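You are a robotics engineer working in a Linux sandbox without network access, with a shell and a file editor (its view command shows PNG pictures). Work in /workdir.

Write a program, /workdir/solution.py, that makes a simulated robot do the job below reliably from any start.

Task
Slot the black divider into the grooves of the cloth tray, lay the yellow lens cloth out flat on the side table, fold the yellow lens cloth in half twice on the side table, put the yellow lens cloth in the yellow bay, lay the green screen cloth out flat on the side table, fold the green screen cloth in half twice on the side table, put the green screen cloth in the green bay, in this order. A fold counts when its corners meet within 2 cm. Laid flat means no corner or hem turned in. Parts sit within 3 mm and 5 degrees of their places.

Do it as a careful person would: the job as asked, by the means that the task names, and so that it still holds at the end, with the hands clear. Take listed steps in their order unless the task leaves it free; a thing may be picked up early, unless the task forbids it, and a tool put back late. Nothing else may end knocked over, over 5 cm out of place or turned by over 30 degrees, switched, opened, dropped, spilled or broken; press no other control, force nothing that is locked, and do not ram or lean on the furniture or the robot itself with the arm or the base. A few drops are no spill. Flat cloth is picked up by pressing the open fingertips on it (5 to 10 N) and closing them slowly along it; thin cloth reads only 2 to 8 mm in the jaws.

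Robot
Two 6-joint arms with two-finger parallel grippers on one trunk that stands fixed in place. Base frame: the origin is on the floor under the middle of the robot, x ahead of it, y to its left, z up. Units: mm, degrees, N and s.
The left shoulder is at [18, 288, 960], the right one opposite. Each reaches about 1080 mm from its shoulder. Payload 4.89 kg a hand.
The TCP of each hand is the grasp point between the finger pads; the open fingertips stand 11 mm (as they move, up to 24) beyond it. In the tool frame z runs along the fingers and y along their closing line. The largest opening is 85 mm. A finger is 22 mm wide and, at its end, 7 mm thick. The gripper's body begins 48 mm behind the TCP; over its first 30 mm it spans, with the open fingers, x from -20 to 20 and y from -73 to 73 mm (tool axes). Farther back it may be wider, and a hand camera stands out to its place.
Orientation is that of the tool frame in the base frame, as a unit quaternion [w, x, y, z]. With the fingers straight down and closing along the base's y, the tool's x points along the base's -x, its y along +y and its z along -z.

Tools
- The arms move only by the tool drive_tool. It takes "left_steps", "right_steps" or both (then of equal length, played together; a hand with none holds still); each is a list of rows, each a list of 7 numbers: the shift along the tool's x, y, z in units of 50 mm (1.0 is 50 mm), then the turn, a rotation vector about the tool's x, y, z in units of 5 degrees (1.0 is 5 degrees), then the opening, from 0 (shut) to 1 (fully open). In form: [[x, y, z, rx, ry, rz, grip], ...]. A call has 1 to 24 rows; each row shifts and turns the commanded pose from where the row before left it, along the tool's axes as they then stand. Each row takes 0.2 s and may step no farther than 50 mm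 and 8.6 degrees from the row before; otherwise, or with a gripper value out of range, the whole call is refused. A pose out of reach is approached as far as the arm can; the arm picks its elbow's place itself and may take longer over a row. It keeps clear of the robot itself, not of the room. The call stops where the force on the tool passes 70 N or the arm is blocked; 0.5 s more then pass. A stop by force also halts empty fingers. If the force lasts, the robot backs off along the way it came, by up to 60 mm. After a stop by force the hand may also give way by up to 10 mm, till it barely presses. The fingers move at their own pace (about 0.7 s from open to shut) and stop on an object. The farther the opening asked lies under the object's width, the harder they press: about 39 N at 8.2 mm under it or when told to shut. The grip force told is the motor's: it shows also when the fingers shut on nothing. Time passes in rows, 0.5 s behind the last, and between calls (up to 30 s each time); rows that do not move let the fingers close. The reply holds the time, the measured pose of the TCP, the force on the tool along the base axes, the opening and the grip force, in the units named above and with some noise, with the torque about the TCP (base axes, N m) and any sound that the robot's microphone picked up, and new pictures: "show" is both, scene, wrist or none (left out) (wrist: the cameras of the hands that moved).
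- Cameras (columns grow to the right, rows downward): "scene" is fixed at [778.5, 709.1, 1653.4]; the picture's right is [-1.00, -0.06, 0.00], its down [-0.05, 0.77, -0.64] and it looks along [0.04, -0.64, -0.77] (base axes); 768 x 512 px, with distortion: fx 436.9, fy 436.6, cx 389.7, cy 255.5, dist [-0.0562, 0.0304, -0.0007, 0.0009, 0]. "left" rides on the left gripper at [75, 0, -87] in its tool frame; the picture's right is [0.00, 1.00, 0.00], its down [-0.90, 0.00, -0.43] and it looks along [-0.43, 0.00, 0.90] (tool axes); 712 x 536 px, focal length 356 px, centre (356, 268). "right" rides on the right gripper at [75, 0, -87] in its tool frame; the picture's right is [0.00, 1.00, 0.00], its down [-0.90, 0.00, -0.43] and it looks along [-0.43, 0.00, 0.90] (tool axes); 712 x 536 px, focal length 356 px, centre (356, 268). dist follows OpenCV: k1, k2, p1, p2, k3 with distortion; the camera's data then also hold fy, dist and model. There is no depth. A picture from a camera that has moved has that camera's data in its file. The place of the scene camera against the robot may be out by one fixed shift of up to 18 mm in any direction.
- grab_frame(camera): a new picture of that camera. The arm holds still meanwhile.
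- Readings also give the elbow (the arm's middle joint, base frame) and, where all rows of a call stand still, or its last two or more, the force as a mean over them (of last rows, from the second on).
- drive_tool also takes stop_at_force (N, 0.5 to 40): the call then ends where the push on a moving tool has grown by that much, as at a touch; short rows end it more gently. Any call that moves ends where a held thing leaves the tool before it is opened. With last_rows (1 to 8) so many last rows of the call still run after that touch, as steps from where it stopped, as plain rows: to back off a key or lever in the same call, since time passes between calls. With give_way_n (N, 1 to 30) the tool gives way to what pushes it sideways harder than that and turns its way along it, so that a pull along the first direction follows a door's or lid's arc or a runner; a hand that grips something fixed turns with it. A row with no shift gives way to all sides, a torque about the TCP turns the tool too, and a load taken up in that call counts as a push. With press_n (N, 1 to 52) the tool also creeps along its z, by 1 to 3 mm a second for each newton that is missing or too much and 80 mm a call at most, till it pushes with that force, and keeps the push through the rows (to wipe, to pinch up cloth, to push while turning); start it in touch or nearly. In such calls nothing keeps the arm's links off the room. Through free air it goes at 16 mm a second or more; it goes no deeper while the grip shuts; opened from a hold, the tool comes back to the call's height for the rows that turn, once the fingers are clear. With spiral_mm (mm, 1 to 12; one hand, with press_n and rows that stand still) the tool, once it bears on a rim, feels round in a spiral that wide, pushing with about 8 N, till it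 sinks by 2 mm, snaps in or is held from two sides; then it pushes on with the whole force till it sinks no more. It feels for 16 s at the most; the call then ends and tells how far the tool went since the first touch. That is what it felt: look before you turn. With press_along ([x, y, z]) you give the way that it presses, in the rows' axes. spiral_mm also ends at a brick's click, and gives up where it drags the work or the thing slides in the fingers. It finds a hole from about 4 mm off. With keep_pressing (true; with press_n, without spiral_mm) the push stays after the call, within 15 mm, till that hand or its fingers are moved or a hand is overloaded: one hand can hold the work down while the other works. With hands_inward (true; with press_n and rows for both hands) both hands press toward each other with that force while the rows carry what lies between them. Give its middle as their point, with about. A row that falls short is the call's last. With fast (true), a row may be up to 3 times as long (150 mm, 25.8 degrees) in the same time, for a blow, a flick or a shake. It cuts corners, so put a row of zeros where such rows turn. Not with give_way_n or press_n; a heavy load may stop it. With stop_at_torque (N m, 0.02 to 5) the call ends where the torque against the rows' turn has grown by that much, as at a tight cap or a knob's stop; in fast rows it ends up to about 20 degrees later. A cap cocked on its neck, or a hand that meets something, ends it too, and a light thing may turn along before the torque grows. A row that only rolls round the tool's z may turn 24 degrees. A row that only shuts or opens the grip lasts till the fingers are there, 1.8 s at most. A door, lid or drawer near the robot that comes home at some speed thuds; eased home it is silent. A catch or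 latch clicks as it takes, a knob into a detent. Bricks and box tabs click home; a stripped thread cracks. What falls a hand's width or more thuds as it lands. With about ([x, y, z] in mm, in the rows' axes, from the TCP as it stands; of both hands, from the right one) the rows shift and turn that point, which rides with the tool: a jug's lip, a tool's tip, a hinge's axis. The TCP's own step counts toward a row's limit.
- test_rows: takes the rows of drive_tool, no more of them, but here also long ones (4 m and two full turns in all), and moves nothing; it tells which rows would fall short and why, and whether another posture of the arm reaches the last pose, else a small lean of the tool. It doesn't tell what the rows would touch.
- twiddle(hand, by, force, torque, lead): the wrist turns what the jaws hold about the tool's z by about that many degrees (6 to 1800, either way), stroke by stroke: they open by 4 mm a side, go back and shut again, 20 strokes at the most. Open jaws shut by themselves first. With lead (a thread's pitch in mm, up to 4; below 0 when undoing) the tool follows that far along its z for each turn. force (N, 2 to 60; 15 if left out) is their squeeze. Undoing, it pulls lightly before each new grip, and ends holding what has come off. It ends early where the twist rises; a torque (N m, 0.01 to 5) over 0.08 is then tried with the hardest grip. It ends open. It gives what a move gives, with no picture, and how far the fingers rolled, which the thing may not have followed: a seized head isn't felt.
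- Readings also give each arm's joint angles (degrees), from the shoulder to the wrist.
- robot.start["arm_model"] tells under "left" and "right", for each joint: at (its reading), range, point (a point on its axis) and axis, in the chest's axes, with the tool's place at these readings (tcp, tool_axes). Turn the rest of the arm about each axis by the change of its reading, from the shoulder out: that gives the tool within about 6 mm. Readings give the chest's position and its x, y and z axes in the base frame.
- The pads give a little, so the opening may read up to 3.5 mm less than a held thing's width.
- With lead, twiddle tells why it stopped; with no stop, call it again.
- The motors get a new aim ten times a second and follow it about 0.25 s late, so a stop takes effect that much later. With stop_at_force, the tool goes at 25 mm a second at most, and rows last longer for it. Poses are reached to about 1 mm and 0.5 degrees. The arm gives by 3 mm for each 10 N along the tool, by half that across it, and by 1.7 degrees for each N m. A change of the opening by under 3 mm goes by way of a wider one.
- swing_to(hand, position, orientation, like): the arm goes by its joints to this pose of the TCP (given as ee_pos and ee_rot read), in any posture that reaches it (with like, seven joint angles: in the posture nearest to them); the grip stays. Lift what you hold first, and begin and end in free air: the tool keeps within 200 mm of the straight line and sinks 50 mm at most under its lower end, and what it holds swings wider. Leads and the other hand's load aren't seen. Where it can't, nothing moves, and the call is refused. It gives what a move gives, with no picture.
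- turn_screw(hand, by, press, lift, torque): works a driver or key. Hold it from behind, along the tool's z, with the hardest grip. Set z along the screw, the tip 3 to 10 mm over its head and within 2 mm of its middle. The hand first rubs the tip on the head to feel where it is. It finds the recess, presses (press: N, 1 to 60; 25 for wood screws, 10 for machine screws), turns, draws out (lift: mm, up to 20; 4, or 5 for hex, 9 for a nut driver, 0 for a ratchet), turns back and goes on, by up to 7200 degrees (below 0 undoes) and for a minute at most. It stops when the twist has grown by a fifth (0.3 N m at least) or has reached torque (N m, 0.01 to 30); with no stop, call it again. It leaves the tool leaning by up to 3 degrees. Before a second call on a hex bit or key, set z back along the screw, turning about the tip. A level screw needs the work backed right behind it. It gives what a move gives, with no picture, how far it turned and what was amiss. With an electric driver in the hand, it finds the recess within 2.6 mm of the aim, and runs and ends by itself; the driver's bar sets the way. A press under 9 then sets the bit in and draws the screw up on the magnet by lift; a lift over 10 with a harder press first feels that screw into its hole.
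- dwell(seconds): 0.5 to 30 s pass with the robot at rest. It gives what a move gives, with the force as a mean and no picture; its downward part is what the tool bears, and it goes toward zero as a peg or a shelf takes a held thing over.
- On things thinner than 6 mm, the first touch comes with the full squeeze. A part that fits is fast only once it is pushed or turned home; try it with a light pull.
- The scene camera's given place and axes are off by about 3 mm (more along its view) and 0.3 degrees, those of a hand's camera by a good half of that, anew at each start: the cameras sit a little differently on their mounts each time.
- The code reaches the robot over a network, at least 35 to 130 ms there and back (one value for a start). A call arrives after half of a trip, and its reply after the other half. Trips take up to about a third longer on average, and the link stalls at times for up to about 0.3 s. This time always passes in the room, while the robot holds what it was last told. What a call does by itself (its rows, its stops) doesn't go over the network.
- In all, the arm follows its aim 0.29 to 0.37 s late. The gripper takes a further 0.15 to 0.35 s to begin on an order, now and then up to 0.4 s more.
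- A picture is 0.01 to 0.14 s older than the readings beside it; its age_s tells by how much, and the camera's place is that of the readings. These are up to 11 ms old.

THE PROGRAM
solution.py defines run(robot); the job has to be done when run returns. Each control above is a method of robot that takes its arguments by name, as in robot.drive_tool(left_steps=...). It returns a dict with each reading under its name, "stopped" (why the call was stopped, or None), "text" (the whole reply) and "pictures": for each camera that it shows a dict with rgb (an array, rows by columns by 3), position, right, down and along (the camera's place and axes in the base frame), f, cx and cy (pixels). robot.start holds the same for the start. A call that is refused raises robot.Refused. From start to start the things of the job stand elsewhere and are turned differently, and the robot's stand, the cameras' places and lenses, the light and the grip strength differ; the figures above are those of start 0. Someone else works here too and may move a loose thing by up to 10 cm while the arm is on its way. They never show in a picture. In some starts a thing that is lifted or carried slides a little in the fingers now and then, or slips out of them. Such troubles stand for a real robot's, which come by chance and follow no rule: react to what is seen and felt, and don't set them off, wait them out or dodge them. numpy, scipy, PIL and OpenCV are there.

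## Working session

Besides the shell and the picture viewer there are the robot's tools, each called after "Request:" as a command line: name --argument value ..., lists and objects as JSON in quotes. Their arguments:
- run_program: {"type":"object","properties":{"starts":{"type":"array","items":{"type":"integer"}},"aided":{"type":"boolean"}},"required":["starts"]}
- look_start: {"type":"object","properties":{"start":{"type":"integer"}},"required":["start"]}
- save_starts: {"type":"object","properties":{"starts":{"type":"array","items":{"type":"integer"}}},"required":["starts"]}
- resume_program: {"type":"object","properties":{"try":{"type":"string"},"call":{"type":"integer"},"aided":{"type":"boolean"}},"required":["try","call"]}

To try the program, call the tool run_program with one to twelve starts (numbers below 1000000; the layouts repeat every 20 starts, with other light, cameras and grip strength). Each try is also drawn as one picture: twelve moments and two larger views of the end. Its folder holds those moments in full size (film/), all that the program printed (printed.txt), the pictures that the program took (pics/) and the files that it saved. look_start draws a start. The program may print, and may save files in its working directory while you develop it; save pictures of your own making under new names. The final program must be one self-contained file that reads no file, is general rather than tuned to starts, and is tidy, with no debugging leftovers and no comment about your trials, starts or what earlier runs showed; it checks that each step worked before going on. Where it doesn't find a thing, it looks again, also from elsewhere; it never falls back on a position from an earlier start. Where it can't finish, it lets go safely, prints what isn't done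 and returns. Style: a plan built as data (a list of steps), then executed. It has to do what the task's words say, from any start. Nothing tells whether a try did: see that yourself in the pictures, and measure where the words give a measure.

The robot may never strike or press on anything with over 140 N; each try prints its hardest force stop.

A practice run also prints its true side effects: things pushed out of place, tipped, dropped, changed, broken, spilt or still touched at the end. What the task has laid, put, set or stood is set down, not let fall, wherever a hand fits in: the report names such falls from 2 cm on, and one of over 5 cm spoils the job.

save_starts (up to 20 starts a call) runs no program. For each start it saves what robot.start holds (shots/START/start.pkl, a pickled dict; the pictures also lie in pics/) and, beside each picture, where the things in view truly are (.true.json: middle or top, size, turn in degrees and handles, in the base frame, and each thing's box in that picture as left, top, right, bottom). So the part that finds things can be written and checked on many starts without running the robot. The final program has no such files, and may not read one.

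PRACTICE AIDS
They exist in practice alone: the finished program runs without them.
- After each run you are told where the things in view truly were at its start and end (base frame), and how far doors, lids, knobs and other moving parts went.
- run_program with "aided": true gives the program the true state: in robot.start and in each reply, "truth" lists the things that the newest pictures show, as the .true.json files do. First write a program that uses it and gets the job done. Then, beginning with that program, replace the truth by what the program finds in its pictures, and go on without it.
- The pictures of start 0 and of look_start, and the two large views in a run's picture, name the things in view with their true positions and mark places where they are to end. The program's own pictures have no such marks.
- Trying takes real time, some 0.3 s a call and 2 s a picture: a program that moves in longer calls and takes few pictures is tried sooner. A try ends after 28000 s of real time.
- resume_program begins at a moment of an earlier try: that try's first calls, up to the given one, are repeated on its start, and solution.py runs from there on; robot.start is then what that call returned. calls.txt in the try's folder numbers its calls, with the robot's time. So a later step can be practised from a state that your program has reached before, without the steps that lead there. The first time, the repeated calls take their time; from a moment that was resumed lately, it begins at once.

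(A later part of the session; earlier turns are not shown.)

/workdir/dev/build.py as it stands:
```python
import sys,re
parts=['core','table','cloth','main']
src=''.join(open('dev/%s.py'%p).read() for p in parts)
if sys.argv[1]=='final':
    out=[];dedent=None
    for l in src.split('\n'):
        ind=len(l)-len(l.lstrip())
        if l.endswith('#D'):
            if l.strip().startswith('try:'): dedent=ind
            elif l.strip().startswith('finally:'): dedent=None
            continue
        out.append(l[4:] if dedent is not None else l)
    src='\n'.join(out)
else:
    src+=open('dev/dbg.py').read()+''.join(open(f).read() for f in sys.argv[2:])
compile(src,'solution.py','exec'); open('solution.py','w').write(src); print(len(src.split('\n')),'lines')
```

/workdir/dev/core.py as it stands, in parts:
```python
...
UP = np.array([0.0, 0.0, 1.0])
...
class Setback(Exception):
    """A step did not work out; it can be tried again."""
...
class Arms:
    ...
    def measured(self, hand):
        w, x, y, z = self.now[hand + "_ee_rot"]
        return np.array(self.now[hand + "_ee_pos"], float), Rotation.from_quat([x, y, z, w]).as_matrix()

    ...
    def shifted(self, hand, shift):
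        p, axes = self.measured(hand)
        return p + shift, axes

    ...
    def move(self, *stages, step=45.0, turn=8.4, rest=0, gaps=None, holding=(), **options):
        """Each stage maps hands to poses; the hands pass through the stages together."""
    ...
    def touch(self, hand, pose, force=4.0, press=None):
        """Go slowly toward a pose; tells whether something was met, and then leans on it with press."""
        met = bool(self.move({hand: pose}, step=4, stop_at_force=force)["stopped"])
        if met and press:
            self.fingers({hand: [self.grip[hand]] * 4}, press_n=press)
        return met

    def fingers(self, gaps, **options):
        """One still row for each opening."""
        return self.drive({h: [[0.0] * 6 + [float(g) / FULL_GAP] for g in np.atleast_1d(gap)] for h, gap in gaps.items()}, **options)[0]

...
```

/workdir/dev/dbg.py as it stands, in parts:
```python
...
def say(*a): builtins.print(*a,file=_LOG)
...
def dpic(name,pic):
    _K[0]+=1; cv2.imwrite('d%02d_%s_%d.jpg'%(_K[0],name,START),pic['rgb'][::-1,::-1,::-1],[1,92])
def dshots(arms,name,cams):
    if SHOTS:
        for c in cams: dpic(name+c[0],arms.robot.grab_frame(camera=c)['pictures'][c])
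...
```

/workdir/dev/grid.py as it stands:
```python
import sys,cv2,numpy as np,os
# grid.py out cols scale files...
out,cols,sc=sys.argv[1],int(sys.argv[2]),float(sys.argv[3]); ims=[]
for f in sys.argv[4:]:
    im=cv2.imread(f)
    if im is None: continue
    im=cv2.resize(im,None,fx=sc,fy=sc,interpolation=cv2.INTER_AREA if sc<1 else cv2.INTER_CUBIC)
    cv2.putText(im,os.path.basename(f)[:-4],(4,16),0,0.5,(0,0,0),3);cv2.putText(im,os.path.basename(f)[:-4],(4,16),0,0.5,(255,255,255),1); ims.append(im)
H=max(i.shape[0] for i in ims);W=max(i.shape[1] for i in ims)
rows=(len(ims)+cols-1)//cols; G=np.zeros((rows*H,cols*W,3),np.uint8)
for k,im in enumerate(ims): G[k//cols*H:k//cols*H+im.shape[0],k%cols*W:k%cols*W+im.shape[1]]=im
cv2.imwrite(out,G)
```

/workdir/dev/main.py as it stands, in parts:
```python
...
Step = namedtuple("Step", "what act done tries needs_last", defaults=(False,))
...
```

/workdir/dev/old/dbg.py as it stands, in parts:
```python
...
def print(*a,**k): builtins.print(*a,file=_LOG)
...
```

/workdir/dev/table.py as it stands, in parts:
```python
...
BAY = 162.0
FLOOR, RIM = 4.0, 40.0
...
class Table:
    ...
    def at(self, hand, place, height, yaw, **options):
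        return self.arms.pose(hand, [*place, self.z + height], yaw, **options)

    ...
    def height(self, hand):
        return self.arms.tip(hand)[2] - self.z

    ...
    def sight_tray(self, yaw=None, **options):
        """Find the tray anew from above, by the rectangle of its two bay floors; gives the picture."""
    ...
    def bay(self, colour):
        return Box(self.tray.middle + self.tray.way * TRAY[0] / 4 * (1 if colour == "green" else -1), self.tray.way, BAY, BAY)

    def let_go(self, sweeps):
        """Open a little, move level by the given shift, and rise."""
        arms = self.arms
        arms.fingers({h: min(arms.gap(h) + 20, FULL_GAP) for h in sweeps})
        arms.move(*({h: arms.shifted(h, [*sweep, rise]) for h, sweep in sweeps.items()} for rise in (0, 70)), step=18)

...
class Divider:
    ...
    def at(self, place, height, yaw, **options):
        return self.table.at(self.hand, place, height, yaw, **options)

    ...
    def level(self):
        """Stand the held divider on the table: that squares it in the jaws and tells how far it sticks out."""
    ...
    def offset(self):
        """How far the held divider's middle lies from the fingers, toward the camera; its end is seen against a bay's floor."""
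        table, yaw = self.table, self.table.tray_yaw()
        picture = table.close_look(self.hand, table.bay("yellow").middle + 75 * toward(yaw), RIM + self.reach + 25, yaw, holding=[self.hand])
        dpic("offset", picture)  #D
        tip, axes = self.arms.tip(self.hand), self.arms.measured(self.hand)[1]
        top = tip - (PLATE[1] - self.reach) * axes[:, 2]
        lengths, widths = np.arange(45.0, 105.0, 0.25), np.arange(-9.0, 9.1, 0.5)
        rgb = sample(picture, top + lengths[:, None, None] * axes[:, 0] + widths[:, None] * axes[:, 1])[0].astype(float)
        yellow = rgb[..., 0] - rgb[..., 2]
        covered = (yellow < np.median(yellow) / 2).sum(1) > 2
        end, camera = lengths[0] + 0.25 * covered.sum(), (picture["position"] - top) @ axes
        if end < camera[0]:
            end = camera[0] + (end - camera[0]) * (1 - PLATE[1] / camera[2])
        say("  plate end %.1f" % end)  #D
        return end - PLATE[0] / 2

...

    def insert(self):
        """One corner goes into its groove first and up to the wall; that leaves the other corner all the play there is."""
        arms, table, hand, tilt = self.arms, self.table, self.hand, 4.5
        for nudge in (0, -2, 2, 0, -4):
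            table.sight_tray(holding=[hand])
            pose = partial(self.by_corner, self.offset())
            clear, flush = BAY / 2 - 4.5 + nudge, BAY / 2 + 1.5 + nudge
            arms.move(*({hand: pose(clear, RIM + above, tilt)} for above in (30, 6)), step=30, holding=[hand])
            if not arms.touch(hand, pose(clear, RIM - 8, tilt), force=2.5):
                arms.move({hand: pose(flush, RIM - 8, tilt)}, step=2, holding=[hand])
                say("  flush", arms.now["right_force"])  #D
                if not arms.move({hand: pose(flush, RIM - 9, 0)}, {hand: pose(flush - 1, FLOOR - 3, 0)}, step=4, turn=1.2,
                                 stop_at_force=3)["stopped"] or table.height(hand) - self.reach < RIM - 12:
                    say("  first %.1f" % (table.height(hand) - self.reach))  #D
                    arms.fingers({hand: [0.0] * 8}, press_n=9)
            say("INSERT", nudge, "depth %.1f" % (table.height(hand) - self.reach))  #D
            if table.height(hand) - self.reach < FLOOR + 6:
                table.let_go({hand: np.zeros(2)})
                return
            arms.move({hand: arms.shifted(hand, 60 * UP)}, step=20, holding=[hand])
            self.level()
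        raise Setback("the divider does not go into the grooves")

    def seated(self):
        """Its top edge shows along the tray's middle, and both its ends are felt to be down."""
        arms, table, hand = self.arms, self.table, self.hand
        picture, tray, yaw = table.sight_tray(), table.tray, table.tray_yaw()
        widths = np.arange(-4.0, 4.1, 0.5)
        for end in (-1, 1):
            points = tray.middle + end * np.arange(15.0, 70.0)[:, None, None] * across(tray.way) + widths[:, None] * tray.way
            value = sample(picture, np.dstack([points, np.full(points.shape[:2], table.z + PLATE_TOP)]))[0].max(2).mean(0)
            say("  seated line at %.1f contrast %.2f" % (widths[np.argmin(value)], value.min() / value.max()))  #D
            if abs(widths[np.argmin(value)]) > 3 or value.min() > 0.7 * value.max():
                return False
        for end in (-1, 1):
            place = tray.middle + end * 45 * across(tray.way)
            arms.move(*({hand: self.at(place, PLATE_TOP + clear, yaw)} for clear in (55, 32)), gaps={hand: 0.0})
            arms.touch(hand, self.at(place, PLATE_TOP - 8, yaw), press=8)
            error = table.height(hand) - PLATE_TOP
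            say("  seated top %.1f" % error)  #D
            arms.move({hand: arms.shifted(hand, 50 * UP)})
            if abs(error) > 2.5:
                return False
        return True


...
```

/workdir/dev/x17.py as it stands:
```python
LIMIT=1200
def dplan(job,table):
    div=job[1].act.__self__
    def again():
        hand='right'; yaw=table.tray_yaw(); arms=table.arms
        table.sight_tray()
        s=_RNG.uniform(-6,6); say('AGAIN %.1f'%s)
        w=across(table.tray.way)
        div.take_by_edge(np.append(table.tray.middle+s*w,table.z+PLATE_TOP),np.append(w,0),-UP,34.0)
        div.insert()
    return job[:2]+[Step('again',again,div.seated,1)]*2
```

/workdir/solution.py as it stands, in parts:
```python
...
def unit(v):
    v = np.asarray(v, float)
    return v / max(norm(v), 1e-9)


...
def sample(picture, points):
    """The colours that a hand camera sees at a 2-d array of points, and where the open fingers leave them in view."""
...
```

View /tmp/a.png

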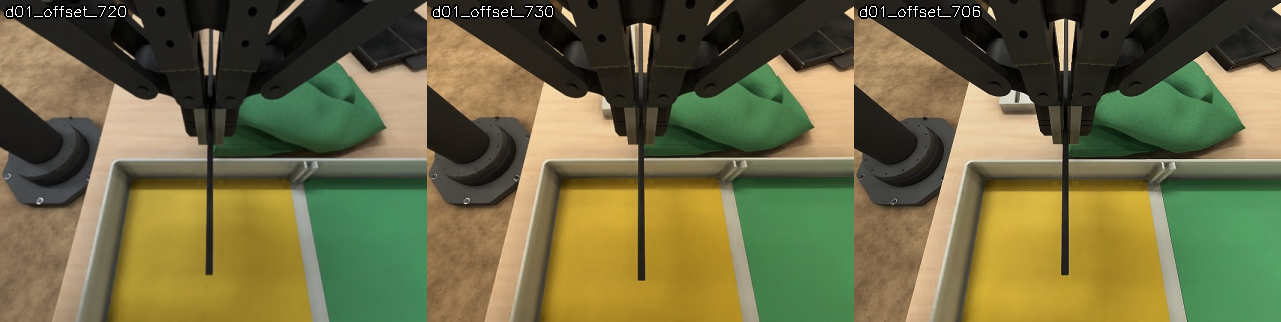

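```bash
cd /workdir; sed -i 's/lengths, widths = np.arange(45.0, 105.0, 0.25), np.arange(-9.0, 9.1, 0.5)/lengths, widths = np.arange(45.0, 91.0, 0.25), np.arange(-9.0, 9.1, 0.5)/' dev/table.py; sed -i 's/LIMIT=1200/LIMIT=200/' dev/x17.py; python dev/build.py dev dev/x17.py; python - <<'E'
import sys; sys.path.insert(0,'.')
from solution import *
import glob
for f in sorted(glob.glob('runs/021_*/d01_offset*.jpg')):
    rgb=cv2.imread(f)[::-1,::-1,::-1].copy()
    pic=dict(rgb=rgb,position=np.array([75,0,-87.]),right=np.array([0,1,0.]),down=unit([-.9,0,-.43]),along=unit([-.43,0,.9]),f=356,cx=356,cy=268)
    axes=np.eye(3); top=np.array([0,0,2.])
    lengths, widths = np.arange(45.0, 91.0, 0.25), np.arange(-9.0, 9.1, 0.5)
    rgb = sample(pic, top + lengths[:, None, None] * axes[:, 0] + widths[:, None] * axes[:, 1])[0].astype(float)
    yellow = rgb[..., 0] - rgb[..., 2]
    covered = (yellow < np.median(yellow) / 2).sum(1) > 2
    print(f[-7:-4],45+.25*covered.sum(),lengths[np.argmin(covered)],covered[-3:])
E
```

```text
1475 lines
706 79.25 79.25 [False False False]
708 77.25 77.25 [False False False]
715 76.75 76.75 [False False False]
717 79.25 79.25 [False False False]
720 79.25 79.25 [False False False]
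730 81.0 81.0 [False False False]
803 79.75 79.75 [False False False]
809 79.75 79.75 [False False False]
```

Request:
run_program --starts '[720,730,715,717,706,708]'

```text
start 720: the program ran to its end; ended at 150 s after 68 calls; force stops 0; side effects: none; picture: runs/022_start720/film.png
truly, at the start (base frame, mm): black divider middle [698.0, -177.0, 767.0], turned -90.0 degrees; yellow lens cloth middle [875.0, 17.0, 759.0]; side table top [860.0, -35.0, 740.0], turned 0.0 degrees; yellow bay top [734.0, -455.0, 744.0], turned -90.0 degrees; green screen cloth middle [827.0, -300.0, 757.0]; green bay top [905.0, -455.0, 744.0], turned -90.0 degrees; divider stand middle [698.0, -176.0, 747.0], turned -90.0 degrees; cloth tray middle [820.0, -455.0, 760.0], turned -90.0 degrees
truly, at the end (base frame, mm): black divider middle [820.0, -462.0, 767.0], turned -90.0 degrees; yellow lens cloth middle [875.0, 17.0, 759.0]; side table top [860.0, -35.0, 740.0], turned 0.0 degrees; yellow bay top [735.0, -461.0, 744.0], turned -90.0 degrees; green screen cloth middle [827.0, -300.0, 757.0]; green bay top [906.0, -461.0, 744.0], turned -90.0 degrees; cloth tray middle [820.0, -461.0, 760.0], turned -90.0 degrees; divider stand middle [698.0, -176.0, 747.0], turned -90.0 degrees; microfibre cloth middle [861.0, 271.0, 743.0]
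Not done: again

start 730: the program ran to its end; ended at 154 s after 68 calls; force stops 0; side effects: none; picture: runs/022_start730/film.png
truly, at the start (base frame, mm): black divider middle [709.0, -214.0, 767.0], turned -89.0 degrees; yellow lens cloth middle [875.0, 17.0, 759.0]; side table top [860.0, -35.0, 740.0], turned 0.0 degrees; yellow bay top [734.0, -455.0, 744.0], turned -90.0 degrees; green screen cloth middle [827.0, -300.0, 757.0]; green bay top [905.0, -455.0, 744.0], turned -90.0 degrees
truly, at the end (base frame, mm): black divider middle [817.0, -458.0, 767.0], turned -90.0 degrees; yellow lens cloth middle [875.0, 17.0, 759.0]; side table top [860.0, -35.0, 740.0], turned 0.0 degrees; yellow bay top [731.0, -458.0, 744.0], turned -90.0 degrees; green screen cloth middle [827.0, -300.0, 757.0]; green bay top [902.0, -459.0, 744.0], turned -90.0 degrees; divider stand middle [709.0, -213.0, 747.0], turned -89.0 degrees; cloth tray middle [817.0, -458.0, 760.0], turned -90.0 degrees; microfibre cloth middle [861.0, 271.0, 743.0]
Not done: again

start 715: the program ran to its end; ended at 209 s after 89 calls; force stops 0; side effects: none; picture: runs/022_start715/film.png
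truly, at the start (base frame, mm): black divider middle [736.0, -168.0, 767.0], turned -88.0 degrees; yellow lens cloth middle [875.0, 17.0, 759.0]; side table top [860.0, -35.0, 740.0], turned 0.0 degrees; yellow bay top [734.0, -455.0, 744.0], turned -90.0 degrees; green screen cloth middle [827.0, -300.0, 757.0]; green bay top [905.0, -455.0, 744.0], turned -90.0 degrees; cloth tray middle [820.0, -455.0, 760.0], turned -90.0 degrees; divider stand middle [736.0, -167.0, 747.0], turned -88.0 degrees
truly, at the end (base frame, mm): black divider middle [695.0, 42.0, 744.0], turned -127.0 degrees; yellow lens cloth middle [875.0, 17.0, 759.0]; side table top [860.0, -35.0, 740.0], turned 0.0 degrees; yellow bay top [735.0, -466.0, 744.0], turned -90.0 degrees; green screen cloth middle [827.0, -300.0, 757.0]; green bay top [906.0, -465.0, 744.0], turned -90.0 degrees; cloth tray middle [821.0, -465.0, 760.0], turned -90.0 degrees; microfibre cloth middle [861.0, 271.0, 743.0]; divider stand middle [743.0, -166.0, 747.0], turned -88.0 degrees
Not done: slot the divider into the tray; again; again

start 717: the program ran to its end; ended at 133 s after 56 calls; force stops 0; side effects: none; picture: runs/022_start717/film.png
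truly, at the start (base frame, mm): black divider middle [648.0, -209.0, 767.0], turned -90.0 degrees; yellow lens cloth middle [875.0, 17.0, 759.0]; side table top [860.0, -35.0, 740.0], turned 0.0 degrees; yellow bay top [734.0, -455.0, 744.0], turned -90.0 degrees; green screen cloth middle [827.0, -300.0, 757.0]; green bay top [905.0, -455.0, 744.0], turned -90.0 degrees; divider stand middle [647.0, -208.0, 747.0], turned -90.0 degrees; cloth tray middle [820.0, -455.0, 760.0], turned -90.0 degrees
truly, at the end (base frame, mm): black divider middle [817.0, -461.0, 767.0], turned -90.0 degrees; yellow lens cloth middle [875.0, 17.0, 759.0]; side table top [860.0, -35.0, 740.0], turned 0.0 degrees; yellow bay top [732.0, -460.0, 744.0], turned -90.0 degrees; green screen cloth middle [827.0, -300.0, 757.0]; green bay top [903.0, -461.0, 744.0], turned -90.0 degrees; divider stand middle [647.0, -208.0, 747.0], turned -90.0 degrees; cloth tray middle [818.0, -461.0, 760.0], turned -90.0 degrees; microfibre cloth middle [861.0, 271.0, 743.0]
Not done: again; again

start 706: the program ran to its end; ended at 208 s after 100 calls; force stops 0; side effects: none; picture: runs/022_start706/film.png
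truly, at the start (base frame, mm): black divider middle [679.0, -207.0, 767.0], turned -89.0 degrees; yellow lens cloth middle [875.0, 17.0, 759.0]; side table top [860.0, -35.0, 740.0], turned 0.0 degrees; yellow bay top [734.0, -455.0, 744.0], turned -90.0 degrees; green screen cloth middle [827.0, -300.0, 757.0]; green bay top [905.0, -455.0, 744.0], turned -90.0 degrees; divider stand middle [679.0, -205.0, 747.0], turned -89.0 degrees; cloth tray middle [820.0, -455.0, 760.0], turned -90.0 degrees
truly, at the end (base frame, mm): black divider middle [818.0, -462.0, 767.0], turned -90.0 degrees; yellow lens cloth middle [875.0, 17.0, 759.0]; side table top [860.0, -35.0, 740.0], turned 0.0 degrees; yellow bay top [733.0, -461.0, 744.0], turned -90.0 degrees; green screen cloth middle [827.0, -300.0, 757.0]; green bay top [904.0, -462.0, 744.0], turned -90.0 degrees; divider stand middle [679.0, -205.0, 747.0], turned -90.0 degrees; cloth tray middle [818.0, -462.0, 760.0], turned -90.0 degrees; microfibre cloth middle [861.0, 271.0, 743.0]
All steps are done and checked.

start 708: the program ran to its end; ended at 174 s after 80 calls; force stops 0; side effects: none; picture: runs/022_start708/film.png
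truly, at the start (base frame, mm): black divider middle [708.0, -196.0, 767.0], turned -113.0 degrees; yellow lens cloth middle [875.0, 17.0, 759.0]; side table top [860.0, -35.0, 740.0], turned 0.0 degrees; yellow bay top [734.0, -455.0, 744.0], turned -90.0 degrees; green screen cloth middle [827.0, -300.0, 757.0]; green bay top [905.0, -455.0, 744.0], turned -90.0 degrees; cloth tray middle [820.0, -455.0, 760.0], turned -90.0 degrees; divider stand middle [708.0, -195.0, 747.0], turned -113.0 degrees
truly, at the end (base frame, mm): black divider middle [820.0, -465.0, 767.0], turned -90.0 degrees; yellow lens cloth middle [875.0, 17.0, 759.0]; side table top [860.0, -35.0, 740.0], turned 0.0 degrees; yellow bay top [735.0, -465.0, 744.0], turned -90.0 degrees; green screen cloth middle [827.0, -300.0, 757.0]; green bay top [906.0, -465.0, 744.0], turned -90.0 degrees; cloth tray middle [820.0, -465.0, 760.0], turned -90.0 degrees; divider stand middle [711.0, -196.0, 747.0], turned -113.0 degrees; microfibre cloth middle [861.0, 271.0, 743.0]
Not done: again
```

```bash
cd /workdir; for d in runs/022_*; do echo -n "${d##*start} "; grep -E "INSERT|LEVEL|first|flush|AGAIN|SETBACK|plate end" $d/log.txt | tr '\n' ' ' | sed -E 's/INSERT/I/g; s/depth/d/g; s/plate end/\n   e/g; s/  +/ /g'; echo; done; sed -n '18,60p' runs/022_start715/log.txt | cut -c1-170; python dev/grid.py /tmp/a.png 4 0.55 runs/022_start715/d0*_offset*.jpg
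```

```text
706  
 e 79.0 flush [-0.6, 2.5, -0.1] first 11.6 I 0 d 3.0 AGAIN -1.7 
 e 80.5 flush [-0.1, 2.3, 1.0] first 4.5 I 0 d 3.7 AGAIN -0.2 
 e 80.2 I 0 d 41.5 LEVEL reach 23.5 
 e 79.5 I -2 d 40.4 LEVEL reach 29.9 
 e 80.2 flush [-0.2, 4.6, 0.2] first 6.5 I 2 d 6.4 
708  
 e 78.8 flush [-0.4, 3.6, 1.1] first 3.6 I 0 d 3.5 AGAIN -2.8 
 e 77.5 I 0 d 45.1 LEVEL reach 24.2 
 e 77.2 flush [1.0, 0.0, 0.0] I -2 d 31.4 LEVEL reach 24.3 
 e 77.5 flush [-0.5, 2.3, -0.2] first 26.1 I 2 d 3.8 
715 SETBACK the grip was lost SETBACK the grip was lost 
 e 79.5 I 0 d 44.3 LEVEL reach 24.0 
 e 79.2 flush [-0.3, 3.7, -0.2] I -2 d 35.9 LEVEL reach 28.4 
 e 79.8 flush [-0.6, 3.9, 2.0] I 2 d 34.1 LEVEL reach 28.4 
 e 79.8 I 0 d 46.6 LEVEL reach 34.5 
 e 79.5 I -4 d 39.7 LEVEL reach 39.9 SETBACK the divider does not go into the grooves 
717  
 e 78.0 I 0 d 43.2 LEVEL reach 24.6 
 e 78.2 flush [2.9, 1.5, 1.0] I -2 d 34.2 LEVEL reach 24.5 
 e 78.0 flush [1.6, 2.8, 0.3] first 17.0 I 2 d 6.9 
720  
 e 77.8 flush [-0.9, 2.9, 1.1] first 19.1 I 0 d 3.1 AGAIN -1.5 
 e 77.2 I 0 d 40.0 LEVEL reach 23.1 
 e 77.5 flush [-1.8, 3.3, 1.4] first 4.3 I -2 d 4.2 
730  
 e 80.0 flush [0.3, 3.6, 0.0] first 2.2 I 0 d 2.1 AGAIN -1.6 
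 e 76.8 I 0 d 39.0 LEVEL reach 28.5 
 e 77.0 flush [0.2, 1.3, 0.7] first 8.9 I -2 d 4.4 
#11 t51 clk 34.5 L[14] [624, 286, 1026] e3 F[-0.3, 0.2, -0.3] g84.7 R[14] [741, -168, 914] e1 F[-0.8, -0.2, -0.9] g85.1
  line ([738.6, -169.5], 158, 6)
#12 t53 clk 36.7 R[4] [737, -168, 823] e2 F[-0.1, 0.3, -0.8] g34.4
#13 t56 clk 39.0 R[8] [739, -169, 791] e1 F[1.0, -0.3, -1.0] g34.4
#14 t57 clk 40.5 R[1] [739, -169, 791] e1 F[0.8, 0.8, 0.4] g3.1
#15 t60 clk 42.4 R[6] [737, -169, 856] e4 F[-0.4, 0.3, -0.5] g0.2 STOP stopped in row 6 (right hand): the held thing left the tool; the comma
SETBACK the grip was lost
#16 t61 clk 43.9 R[1] [737, -169, 856] e4 F[-1.4, -0.2, 0.2] g19.9
#17 t63 clk 45.8 R[6] [737, -169, 925] e1 F[0.4, 1.3, 0.7] g19.9
#18 t68 clk 48.2 R[9] [821, -430, 928] e1 F[0.7, 0.9, -0.1] g85.3
  tray [ 821.5 -455.7] -0.16 [325.  156.4 325.  154.5]
  seated line at -4.0 contrast 0.97
STEP slot the divider into the tray 1 clk 48
#19 t74 clk 51.7 L[13] [689, 189, 1154] e1 F[-0.2, 0.0, -0.2] g84.7 R[13] [693, -191, 1156] e4 F[0.6, 0.2, -0.4] g85.3
#20 t81 clk 55.8 L[13] [624, 285, 1024] e1 F[0.9, -0.6, 0.0] g84.7 R[13] [744, -165, 914] e2 F[-0.7, 0.2, 0.0] g85.3
  line ([741.7, -169.0], 159, 6)
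#21 t83 clk 57.5 R[4] [742, -169, 822] e1 F[0.5, 0.5, -0.4] g34.4
#22 t85 clk 59.8 R[8] [742, -169, 791] e1 F[0.0, -0.3, 0.6] g34.4
#23 t87 clk 61.3 R[1] [742, -169, 791] e1 F[-0.1, 0.3, 0.3] g2.9
#24 t90 clk 63.3 R[6] [742, -169, 858] e1 F[-0.5, 0.5, 0.6] g0.0 STOP stopped in row 6 (right hand): the held thing left the tool; the comma
SETBACK the grip was lost
#25 t92 clk 64.5 R[1] [742, -169, 858] e1 F[0.6, 0.3, -0.6] g20.0
#26 t94 clk 66.4 R[6] [742, -169, 928] e0 F[-0.7, -0.7, -0.2] g20.0
#27 t97 clk 68.9 R[9] [819, -430, 929] e2 F[0.6, -1.0, -0.1] g85.0
  tray [ 821.5 -455.7] -0.16 [325.  156.4 325.  154.6]
  seated line at -4.0 contrast 0.97
STEP slot the divider into the tray 2 clk 69
#28 t102 clk 72.4 L[13] [690, 191, 1153] e1 F[-0.2, 0.5, 0.4] g84.7 R[13] [693, -190, 1155] e3 F[-0.3, 0.5, -0.4] g85.0
#29 t108 clk 76.6 L[13] [623, 283, 1026] e2 F[0.8, -0.5, -0.3] g84.7 R[13] [747, -166, 913] e1 F[0.8, 0.2, -0.9] g85.0
  line ([744.2, -169.0], 159, 5)
#30 t111 clk 78.9 R[4] [745, -170, 823] e1 F[-0.1, -0.8, 0.6] g34.0
#31 t114 clk 81.2 R[8] [744, -169, 792] e1 F[-0.4, 0.9, 0.3] g34.0
#32 t117 clk 82.6 R[1] [743, -169, 792] e1 F[-0.4, -0.6, -0.4] g2.6
#33 t122 clk 84.5 R[6] [746, -170, 859] e2 F[0.9, -0.1, -0.4] g2.6
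#34 t129 clk 87.0 R[9] [823, -429, 930] e2 F[0.3, 0.1, -1.2] g2.6
  tray [ 821.5 -455.7] -0.16 [325.  156.4 325.  154.6]
#35 t135 clk 88.8 R[5] [735, -380, 853] e1 F[0.9, 0.3, 0.4] g2.6
  plate end 79.5
#36 t139 clk 90.7 R[6] [822, -456, 839] e1 F[-0.7, 0.6, 0.4] g2.6
#37 t142 clk 92.2 R[4] [822, -456, 832] e6 F[0.0, 1.3, -0.6] g2.6 STOP stopped in row 4 (right hand): the force on the tool changed by as muc
INSERT 0 depth 44.3
#38 t145 clk 93.7 R[4] [822, -457, 893] e1 F[-1.2, 0.0, 0.2] g2.6
#39 t154 clk 97.8 R[17] [648, -55, 831] e3 F[-0.6, -0.6, -0.5] g2.6
```

View /tmp/a.png

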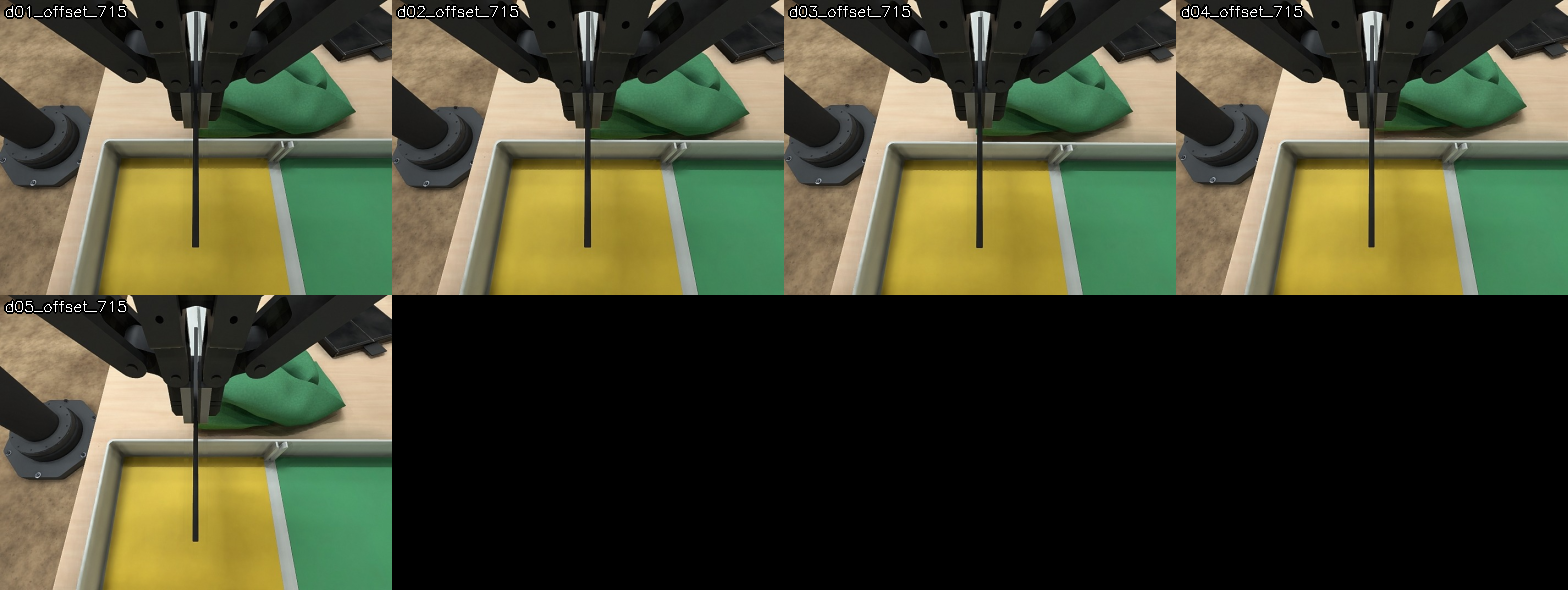

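```bash
cd /workdir; python - <<'E'
s=open('dev/table.py').read()
a=s.index('    def insert(self):'); b=s.index('    def seated(self):')
s=s[:a]+'''    def insert(self):
        """One corner dips under the rim and goes up to the wall, which leaves the other all the play; then both go down."""
        arms, table, hand, tilt = self.arms, self.table, self.hand, 3.0
        for nudge in (0, 0, -2, 2, 0):
            table.sight_tray(holding=[hand])
            pose = partial(self.by_corner, self.offset())
            clear, flush = BAY / 2 - 4.5 + nudge, BAY / 2 + 1.5 + nudge
            arms.move(*({hand: pose(clear, RIM + above, tilt)} for above in (30, 8)), step=30, holding=[hand])
            arms.move({hand: pose(clear, RIM - 4, tilt)}, {hand: pose(flush, RIM - 4, tilt)}, {hand: pose(flush, RIM - 4, 0)},
                      step=3, turn=1, holding=[hand])
            say("  flush", arms.now["right_force"])  #D
            arms.touch(hand, pose(flush - 1, FLOOR - 3, 0), force=7)
            say("  first %.1f" % (table.height(hand) - self.reach))  #D
            arms.fingers({hand: [0.0] * 8}, press_n=11)
            say("INSERT", nudge, "depth %.1f" % (table.height(hand) - self.reach))  #D
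            if table.height(hand) - self.reach < FLOOR + 6:
                table.let_go({hand: np.zeros(2)})
                return
            dshots(arms, "stuck", [hand])  #D
            arms.move({hand: arms.shifted(hand, 65 * UP)}, step=20, holding=[hand])
            self.level()
        raise Setback("the divider does not go into the grooves")

'''+s[b:]
s=s.replace('''        dpic("offset", picture)  #D\n''','')
open('dev/table.py','w').write(s)
E
python - <<'E'
s=open('/workdir/dev/x17.py').read()
s=s.replace("div.seated,1)]*2","lambda:True,1)]*4").replace('LIMIT=200','LIMIT=230')
open('/workdir/dev/x17.py','w').write(s)
E
python dev/build.py dev dev/x17.py
```

```text
1474 lines
```

Request:
run_program --starts '[720,730,715,717,706,708]'

```text
start 720: the program ran to its end; ended at 196 s after 78 calls; force stops 0; side effects: none; picture: runs/023_start720/film.png
truly, at the start (base frame, mm): black divider middle [698.0, -177.0, 767.0], turned -90.0 degrees; yellow lens cloth middle [875.0, 17.0, 759.0]; side table top [860.0, -35.0, 740.0], turned 0.0 degrees; yellow bay top [734.0, -455.0, 744.0], turned -90.0 degrees; green screen cloth middle [827.0, -300.0, 757.0]; green bay top [905.0, -455.0, 744.0], turned -90.0 degrees; divider stand middle [698.0, -176.0, 747.0], turned -90.0 degrees; cloth tray middle [820.0, -455.0, 760.0], turned -90.0 degrees
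truly, at the end (base frame, mm): black divider middle [846.0, -473.0, 766.0], turned -89.0 degrees; yellow lens cloth middle [875.0, 17.0, 759.0]; side table top [860.0, -35.0, 740.0], turned 0.0 degrees; yellow bay top [734.0, -457.0, 744.0], turned -90.0 degrees; green screen cloth middle [827.0, -300.0, 757.0]; green bay top [905.0, -457.0, 744.0], turned -90.0 degrees; cloth tray middle [820.0, -457.0, 760.0], turned -90.0 degrees; divider stand middle [698.0, -176.0, 747.0], turned -90.0 degrees; microfibre cloth middle [861.0, 271.0, 743.0]
Not done: slot the divider into the tray; again; again; again; again

start 730: the program ran to its end; ended at 166 s after 73 calls; force stops 0; side effects: none; picture: runs/023_start730/film.png
truly, at the start (base frame, mm): black divider middle [709.0, -214.0, 767.0], turned -89.0 degrees; yellow lens cloth middle [875.0, 17.0, 759.0]; side table top [860.0, -35.0, 740.0], turned 0.0 degrees; yellow bay top [734.0, -455.0, 744.0], turned -90.0 degrees; green screen cloth middle [827.0, -300.0, 757.0]; green bay top [905.0, -455.0, 744.0], turned -90.0 degrees
truly, at the end (base frame, mm): black divider middle [819.0, -463.0, 767.0], turned -90.0 degrees; yellow lens cloth middle [875.0, 17.0, 759.0]; side table top [860.0, -35.0, 740.0], turned 0.0 degrees; yellow bay top [733.0, -463.0, 744.0], turned -90.0 degrees; green screen cloth middle [827.0, -300.0, 757.0]; green bay top [904.0, -463.0, 744.0], turned -90.0 degrees; divider stand middle [709.0, -213.0, 747.0], turned -89.0 degrees; cloth tray middle [819.0, -463.0, 760.0], turned -90.0 degrees; microfibre cloth middle [861.0, 271.0, 743.0]
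Not done: again; again

start 715: the program ran to its end; ended at 159 s after 68 calls; force stops 0; side effects: none; picture: runs/023_start715/film.png
truly, at the start (base frame, mm): black divider middle [736.0, -168.0, 767.0], turned -88.0 degrees; yellow lens cloth middle [875.0, 17.0, 759.0]; side table top [860.0, -35.0, 740.0], turned 0.0 degrees; yellow bay top [734.0, -455.0, 744.0], turned -90.0 degrees; green screen cloth middle [827.0, -300.0, 757.0]; green bay top [905.0, -455.0, 744.0], turned -90.0 degrees; cloth tray middle [820.0, -455.0, 760.0], turned -90.0 degrees; divider stand middle [736.0, -167.0, 747.0], turned -88.0 degrees
truly, at the end (base frame, mm): black divider middle [650.0, -52.0, 763.0], turned -90.0 degrees; yellow lens cloth middle [875.0, 17.0, 759.0]; side table top [860.0, -35.0, 740.0], turned 0.0 degrees; yellow bay top [735.0, -459.0, 744.0], turned -90.0 degrees; green screen cloth middle [827.0, -300.0, 757.0]; green bay top [906.0, -459.0, 744.0], turned -90.0 degrees; cloth tray middle [821.0, -459.0, 760.0], turned -90.0 degrees; microfibre cloth middle [861.0, 271.0, 743.0]; divider stand middle [740.0, -167.0, 747.0], turned -88.0 degrees
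Not done: slot the divider into the tray; again; again; again; again

start 717: the program ran to its end; ended at 166 s after 74 calls; force stops 0; side effects: none; picture: runs/023_start717/film.png
truly, at the start (base frame, mm): black divider middle [648.0, -209.0, 767.0], turned -90.0 degrees; yellow lens cloth middle [875.0, 17.0, 759.0]; side table top [860.0, -35.0, 740.0], turned 0.0 degrees; yellow bay top [734.0, -455.0, 744.0], turned -90.0 degrees; green screen cloth middle [827.0, -300.0, 757.0]; green bay top [905.0, -455.0, 744.0], turned -90.0 degrees; divider stand middle [647.0, -208.0, 747.0], turned -90.0 degrees; cloth tray middle [820.0, -455.0, 760.0], turned -90.0 degrees
truly, at the end (base frame, mm): black divider middle [816.0, -463.0, 767.0], turned -90.0 degrees; yellow lens cloth middle [875.0, 17.0, 759.0]; side table top [860.0, -35.0, 740.0], turned 0.0 degrees; yellow bay top [731.0, -462.0, 744.0], turned -90.0 degrees; green screen cloth middle [827.0, -300.0, 757.0]; green bay top [902.0, -463.0, 744.0], turned -90.0 degrees; divider stand middle [647.0, -208.0, 747.0], turned -90.0 degrees; cloth tray middle [816.0, -463.0, 760.0], turned -90.0 degrees; microfibre cloth middle [861.0, 271.0, 743.0]
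Not done: again

start 706: the program ran to its end; ended at 158 s after 74 calls; force stops 0; side effects: none; picture: runs/023_start706/film.png
truly, at the start (base frame, mm): black divider middle [679.0, -207.0, 767.0], turned -89.0 degrees; yellow lens cloth middle [875.0, 17.0, 759.0]; side table top [860.0, -35.0, 740.0], turned 0.0 degrees; yellow bay top [734.0, -455.0, 744.0], turned -90.0 degrees; green screen cloth middle [827.0, -300.0, 757.0]; green bay top [905.0, -455.0, 744.0], turned -90.0 degrees; divider stand middle [679.0, -205.0, 747.0], turned -89.0 degrees; cloth tray middle [820.0, -455.0, 760.0], turned -90.0 degrees
truly, at the end (base frame, mm): black divider middle [819.0, -459.0, 767.0], turned -90.0 degrees; yellow lens cloth middle [875.0, 17.0, 759.0]; side table top [860.0, -35.0, 740.0], turned 0.0 degrees; yellow bay top [733.0, -458.0, 744.0], turned -90.0 degrees; green screen cloth middle [827.0, -300.0, 757.0]; green bay top [904.0, -458.0, 744.0], turned -90.0 degrees; divider stand middle [680.0, -205.0, 747.0], turned -90.0 degrees; cloth tray middle [819.0, -458.0, 760.0], turned -90.0 degrees; microfibre cloth middle [861.0, 271.0, 743.0]
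Not done: again

start 708: the program ran to its end; ended at 175 s after 78 calls; force stops 0; side effects: none; picture: runs/023_start708/film.png
truly, at the start (base frame, mm): black divider middle [708.0, -196.0, 767.0], turned -113.0 degrees; yellow lens cloth middle [875.0, 17.0, 759.0]; side table top [860.0, -35.0, 740.0], turned 0.0 degrees; yellow bay top [734.0, -455.0, 744.0], turned -90.0 degrees; green screen cloth middle [827.0, -300.0, 757.0]; green bay top [905.0, -455.0, 744.0], turned -90.0 degrees; cloth tray middle [820.0, -455.0, 760.0], turned -90.0 degrees; divider stand middle [708.0, -195.0, 747.0], turned -113.0 degrees
truly, at the end (base frame, mm): black divider middle [820.0, -465.0, 785.0], turned -90.0 degrees; yellow lens cloth middle [875.0, 17.0, 759.0]; side table top [860.0, -35.0, 740.0], turned 0.0 degrees; yellow bay top [733.0, -462.0, 744.0], turned -90.0 degrees; green screen cloth middle [827.0, -300.0, 757.0]; green bay top [904.0, -461.0, 744.0], turned -90.0 degrees; cloth tray middle [819.0, -461.0, 760.0], turned -90.0 degrees; divider stand middle [711.0, -196.0, 747.0], turned -113.0 degrees; microfibre cloth middle [861.0, 271.0, 743.0]
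Not done: slot the divider into the tray; again; again; again; again
```

```bash
cd /workdir; for d in runs/023_*; do echo -n "${d##*start} "; grep -E "INSERT|LEVEL|first|flush|AGAIN|SETBACK|plate end" $d/log.txt | tr '\n' ' ' | sed -E 's/INSERT/I/g; s/depth/d/g; s/plate end/\n   e/g; s/  +/ /g'; echo; done
```

```text
706  
 e 79.5 flush [0.4, 0.9, -1.2] first 4.3 I 0 d 4.2 AGAIN -1.7 
 e 80.5 flush [0.8, 2.0, 2.5] first 4.2 I 0 d 4.1 AGAIN -0.2 
 e 80.2 flush [-0.5, 4.1, 3.4] first 3.8 I 0 d 3.7 AGAIN 4.5 
 e 86.8 flush [-0.5, 2.7, 0.7] first 3.8 I 0 d 3.5 
708  
 e 79.2 flush [-1.3, 5.5, 3.0] first 39.5 I 0 d 37.5 LEVEL reach 24.1 
 e 79.2 flush [-0.9, 4.0, 3.2] first 18.6 I 0 d 15.9 LEVEL reach 26.5 
 e 79.0 flush [-1.1, -0.5, -0.9] first 31.4 I -2 d 24.2 LEVEL reach 28.4 
 e 79.5 flush [0.2, -0.5, -0.6] first 24.4 I 2 d 14.6 LEVEL reach 33.6 
 e 81.2 flush [0.1, -0.9, -0.3] first 12.9 I 0 d 8.2 
715  
 e 78.5 flush [-3.9, -1.4, 3.9] first 25.4 I 0 d 25.2 LEVEL reach 34.0 
 e 80.0 flush [-0.1, -0.1, 0.5] first 15.8 I 0 d 14.8 LEVEL reach 29.9 
 e 79.8 flush [-0.6, 0.6, 2.6] first 23.2 I -2 d 23.1 LEVEL reach 37.4 SETBACK the grip was lost SETBACK the grip was lost 
717  
 e 78.8 flush [1.5, 2.1, 1.3] first 4.4 I 0 d 4.3 AGAIN -4.9 
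 e 75.8 flush [0.5, 2.4, 1.0] first 6.3 I 0 d 6.2 AGAIN 4.5 
 e 85.0 flush [2.0, 2.5, -0.3] first 4.9 I 0 d 4.8 AGAIN 1.7 
 e 82.0 flush [0.7, 2.5, 0.9] first 3.4 I 0 d 3.2 
720  
 e 77.2 flush [0.3, 2.8, 2.3] first 34.0 I 0 d 23.4 LEVEL reach 27.1 
 e 77.0 flush [0.5, -0.8, -0.2] first 18.4 I 0 d 15.5 LEVEL reach 31.5 
 e 78.5 flush [0.0, -0.3, -0.7] first 10.3 I -2 d 9.9 SETBACK the divider is not in view 
730  
 e 78.8 flush [1.9, 1.6, -0.8] first 2.4 I 0 d 2.2 AGAIN -1.6 
 e 78.5 flush [1.1, 2.8, 0.3] first 4.8 I 0 d 4.7 AGAIN -4.2 
 e 75.8 flush [-0.4, 3.9, 2.0] first 22.0 I 0 d 21.2 LEVEL reach 21.0 
 e 75.8 flush [3.4, 2.1, 1.3] first 4.1 I 0 d 4.0 
```

```bash
cd /workdir; python - <<'E'
import cv2,glob,numpy as np
ims=[]
for f in sorted(glob.glob('runs/023_start*/d0[12]_stuck*.jpg')):
    im=cv2.imread(f)
    c=im[0:536,286:426]
    c=cv2.resize(c,None,fx=1.9,fy=1.9,interpolation=cv2.INTER_CUBIC); cv2.putText(c,f[-18:-4],(4,16),0,.5,(0,0,255),1); ims.append(c)
cv2.imwrite('/tmp/a.png',np.hstack(ims))
E
sed -n '24,42p' runs/023_start708/log.txt | cut -c1-150;  sed -n '24,36p' runs/023_start720/log.txt | cut -c1-150
```

```text
#15 t62 clk 41.5 R[1] [710, -198, 792] e2 F[-0.1, 0.7, -1.0] g2.7
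#16 t65 clk 43.4 R[6] [708, -200, 858] e1 F[-0.1, 0.5, 0.5] g2.7
#17 t70 clk 45.8 R[8] [819, -428, 929] e3 F[-0.7, 0.2, -0.5] g2.7
  tray [ 820.  -456.5] -0.27 [322.  154.2 322.  153.7]
#18 t74 clk 47.6 R[5] [737, -384, 855] e4 F[-0.4, -0.5, 0.2] g2.7
  plate end 79.2
#19 t78 clk 49.6 R[6] [818, -457, 837] e4 F[0.6, -0.3, -1.7] g2.7
#20 t82 clk 52.5 R[11] [822, -460, 827] e4 F[-1.3, 5.5, 3.0] g2.7
  flush [-1.3, 5.5, 3.0]
#21 t84 clk 53.7 R[10] [822, -460, 827] e39 F[1.2, 3.8, 1.1] g2.7 STOP stopped in row 3 (right hand): the force on the tool changed by as muc
  first 39.5
#22 t87 clk 56.1 R[8] [821, -459, 825] e37 F[-2.9, 7.1, 10.3] g3.1
INSERT 0 depth 37.5
#23 t90 clk 57.9 R[5] [821, -460, 884] e7 F[-0.1, -0.3, -0.3] g2.7
#24 t98 clk 62.1 R[17] [645, -58, 834] e1 F[-0.8, -0.3, -1.8] g2.7
#25 t101 clk 65.6 R[17] [645, -58, 788] e19 F[0.5, 0.6, 0.5] g2.7 STOP stopped in row 15 (right hand): the force on the tool changed by as mu
#26 t105 clk 67.2 R[4] [645, -58, 788] e19 F[-2.1, -1.3, 10.9] g2.7
LEVEL reach 24.1
#27 t108 clk 68.7 R[4] [644, -58, 852] e6 F[0.6, -0.4, -0.4] g2.7
#16 t62 clk 44.6 R[9] [820, -430, 928] e1 F[0.7, -0.1, -0.9] g2.8
  tray [ 819.6 -454.2] -0.14 [319.3 153.3 318.4 151.7]
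#17 t66 clk 46.4 R[5] [735, -376, 853] e3 F[0.9, 0.6, -0.3] g2.8
  plate end 77.2
#18 t69 clk 48.3 R[6] [820, -460, 839] e4 F[0.6, -0.9, 0.2] g2.8
#19 t73 clk 51.3 R[11] [819, -458, 826] e3 F[0.3, 2.8, 2.3] g2.8
  flush [0.3, 2.8, 2.3]
#20 t75 clk 52.6 R[10] [819, -458, 822] e33 F[0.7, -0.4, -0.3] g2.8 STOP stopped in row 4 (right hand): the force on the tool changed by as muc
  first 34.0
#21 t79 clk 55.0 R[8] [819, -456, 811] e23 F[0.7, 6.8, 5.7] g2.8
INSERT 0 depth 23.4
#22 t82 clk 56.8 R[5] [820, -460, 874] e5 F[-0.7, -0.1, -1.1] g2.8
#23 t86 clk 61.0 R[17] [642, -57, 833] e2 F[1.1, 0.0, -0.6] g2.8
```

View /tmp/a.png

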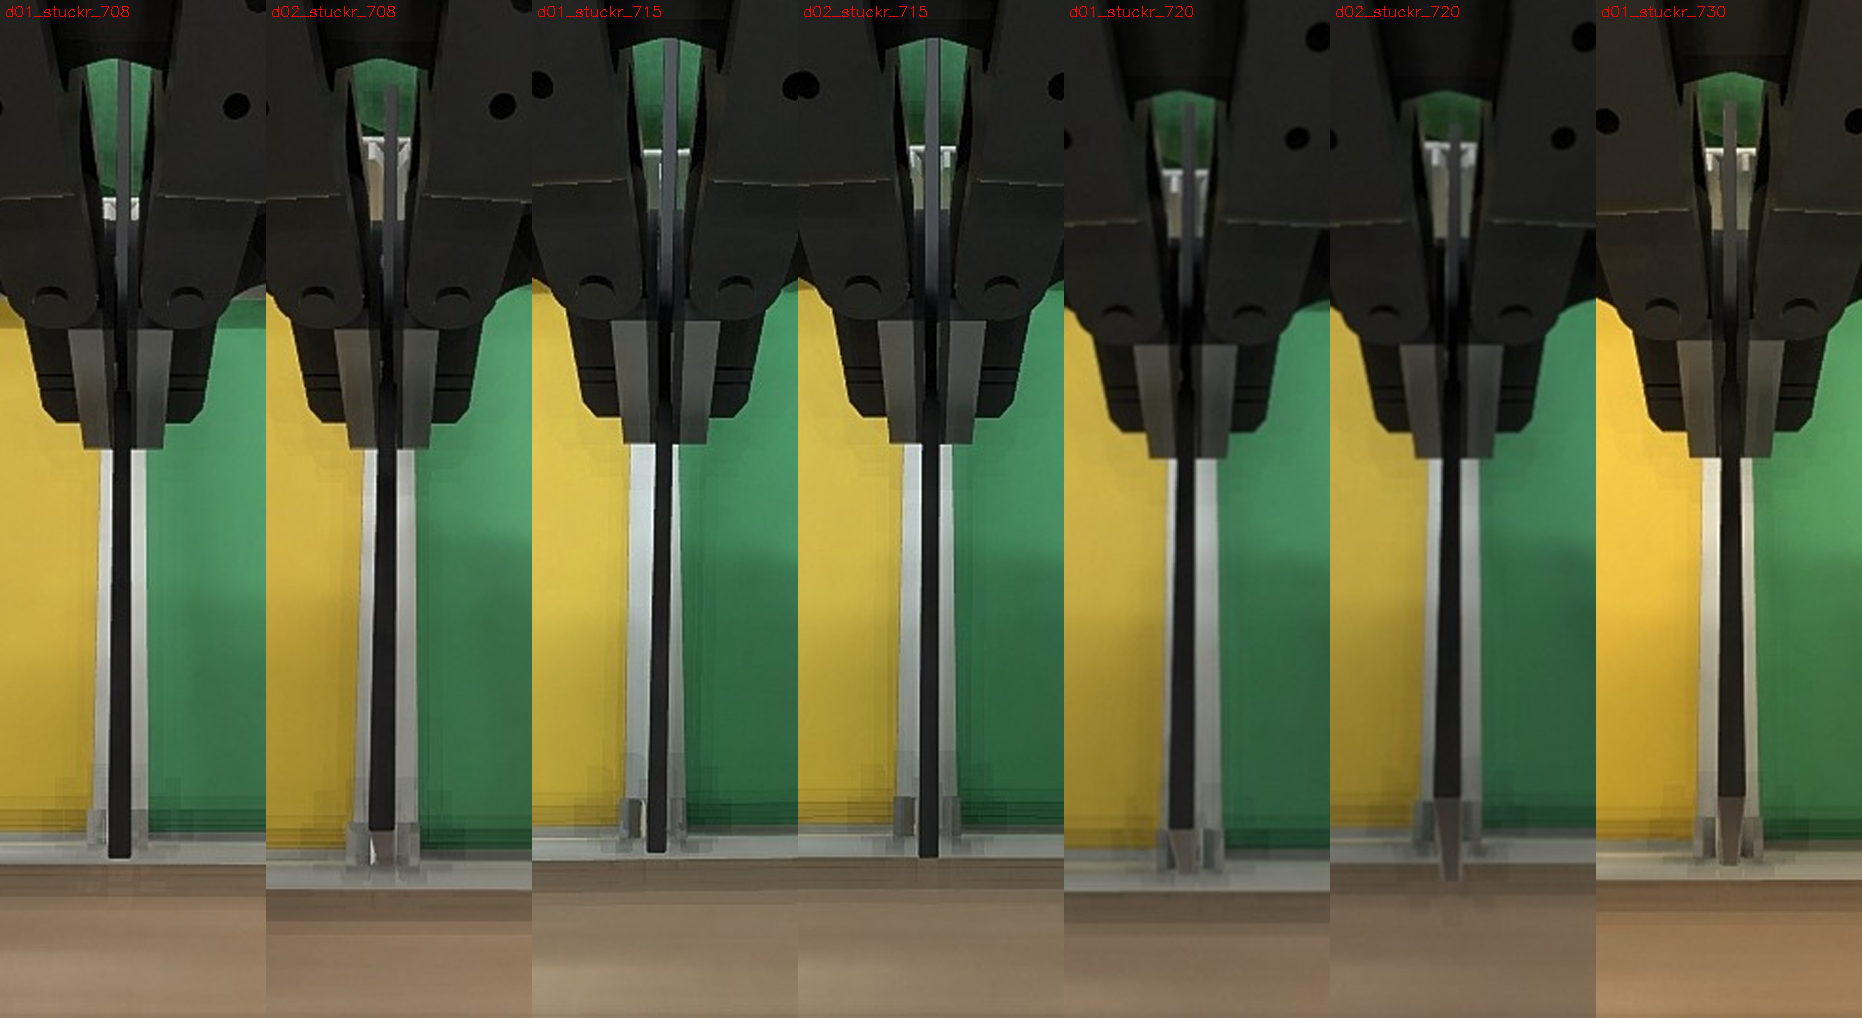

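```bash
cd /workdir; cat > dev/x18.py <<'E'
LIMIT=200
def dplan(job,table):
    div=job[1].act.__self__
    def test():
        arms,hand=table.arms,'right'; table.sight_tray(); arms.fingers({hand:0.0})
        pose=partial(div.by_corner,0.0)
        def go(tag,p,*before,**k):
            arms.move(*({hand:b} for b in before),{hand:p},**k); m,a=arms.measured(hand)
            say('ERR',tag,np.round(m-p[0],1),np.round(Rotation.from_matrix(a@p[1].T).as_rotvec(degrees=True),2))
        def still(p):
            arms.fingers({hand:[0.0]*3}); m,a=arms.measured(hand); say('ERR   still',np.round(m-p[0],1),np.round(Rotation.from_matrix(a@p[1].T).as_rotvec(degrees=True),2))
        for k in range(3):
            arms.move({hand:table.at(hand,table.bay('yellow').middle+(0,75),90,90)})
            go('hover',pose(77,RIM+8,3),pose(77,RIM+30,3),step=30,rest=2*(k==2))
            if k==1: still(pose(77,RIM+8,3))
            if k: go('again',pose(77,RIM+8,3))
            go('dip',pose(77,RIM-4,3),step=3)
            if k==1: still(pose(77,RIM-4,3))
            go('flush',pose(82,RIM-4,3),step=3)
            go('level',pose(82,RIM-4,0),step=3,turn=1)
            if k==1: still(pose(82,RIM-4,0))
            go('down',pose(82,RIM-14,0),step=4,stop_at_force=7)
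            go('down',pose(82,RIM-34,0),step=4,stop_at_force=7)
            arms.move({hand:arms.shifted(hand,65*UP)})
    return [job[0],Step('t',test,lambda:True,1)]
E
python dev/build.py dev dev/x18.py
```

```text
1488 lines
```

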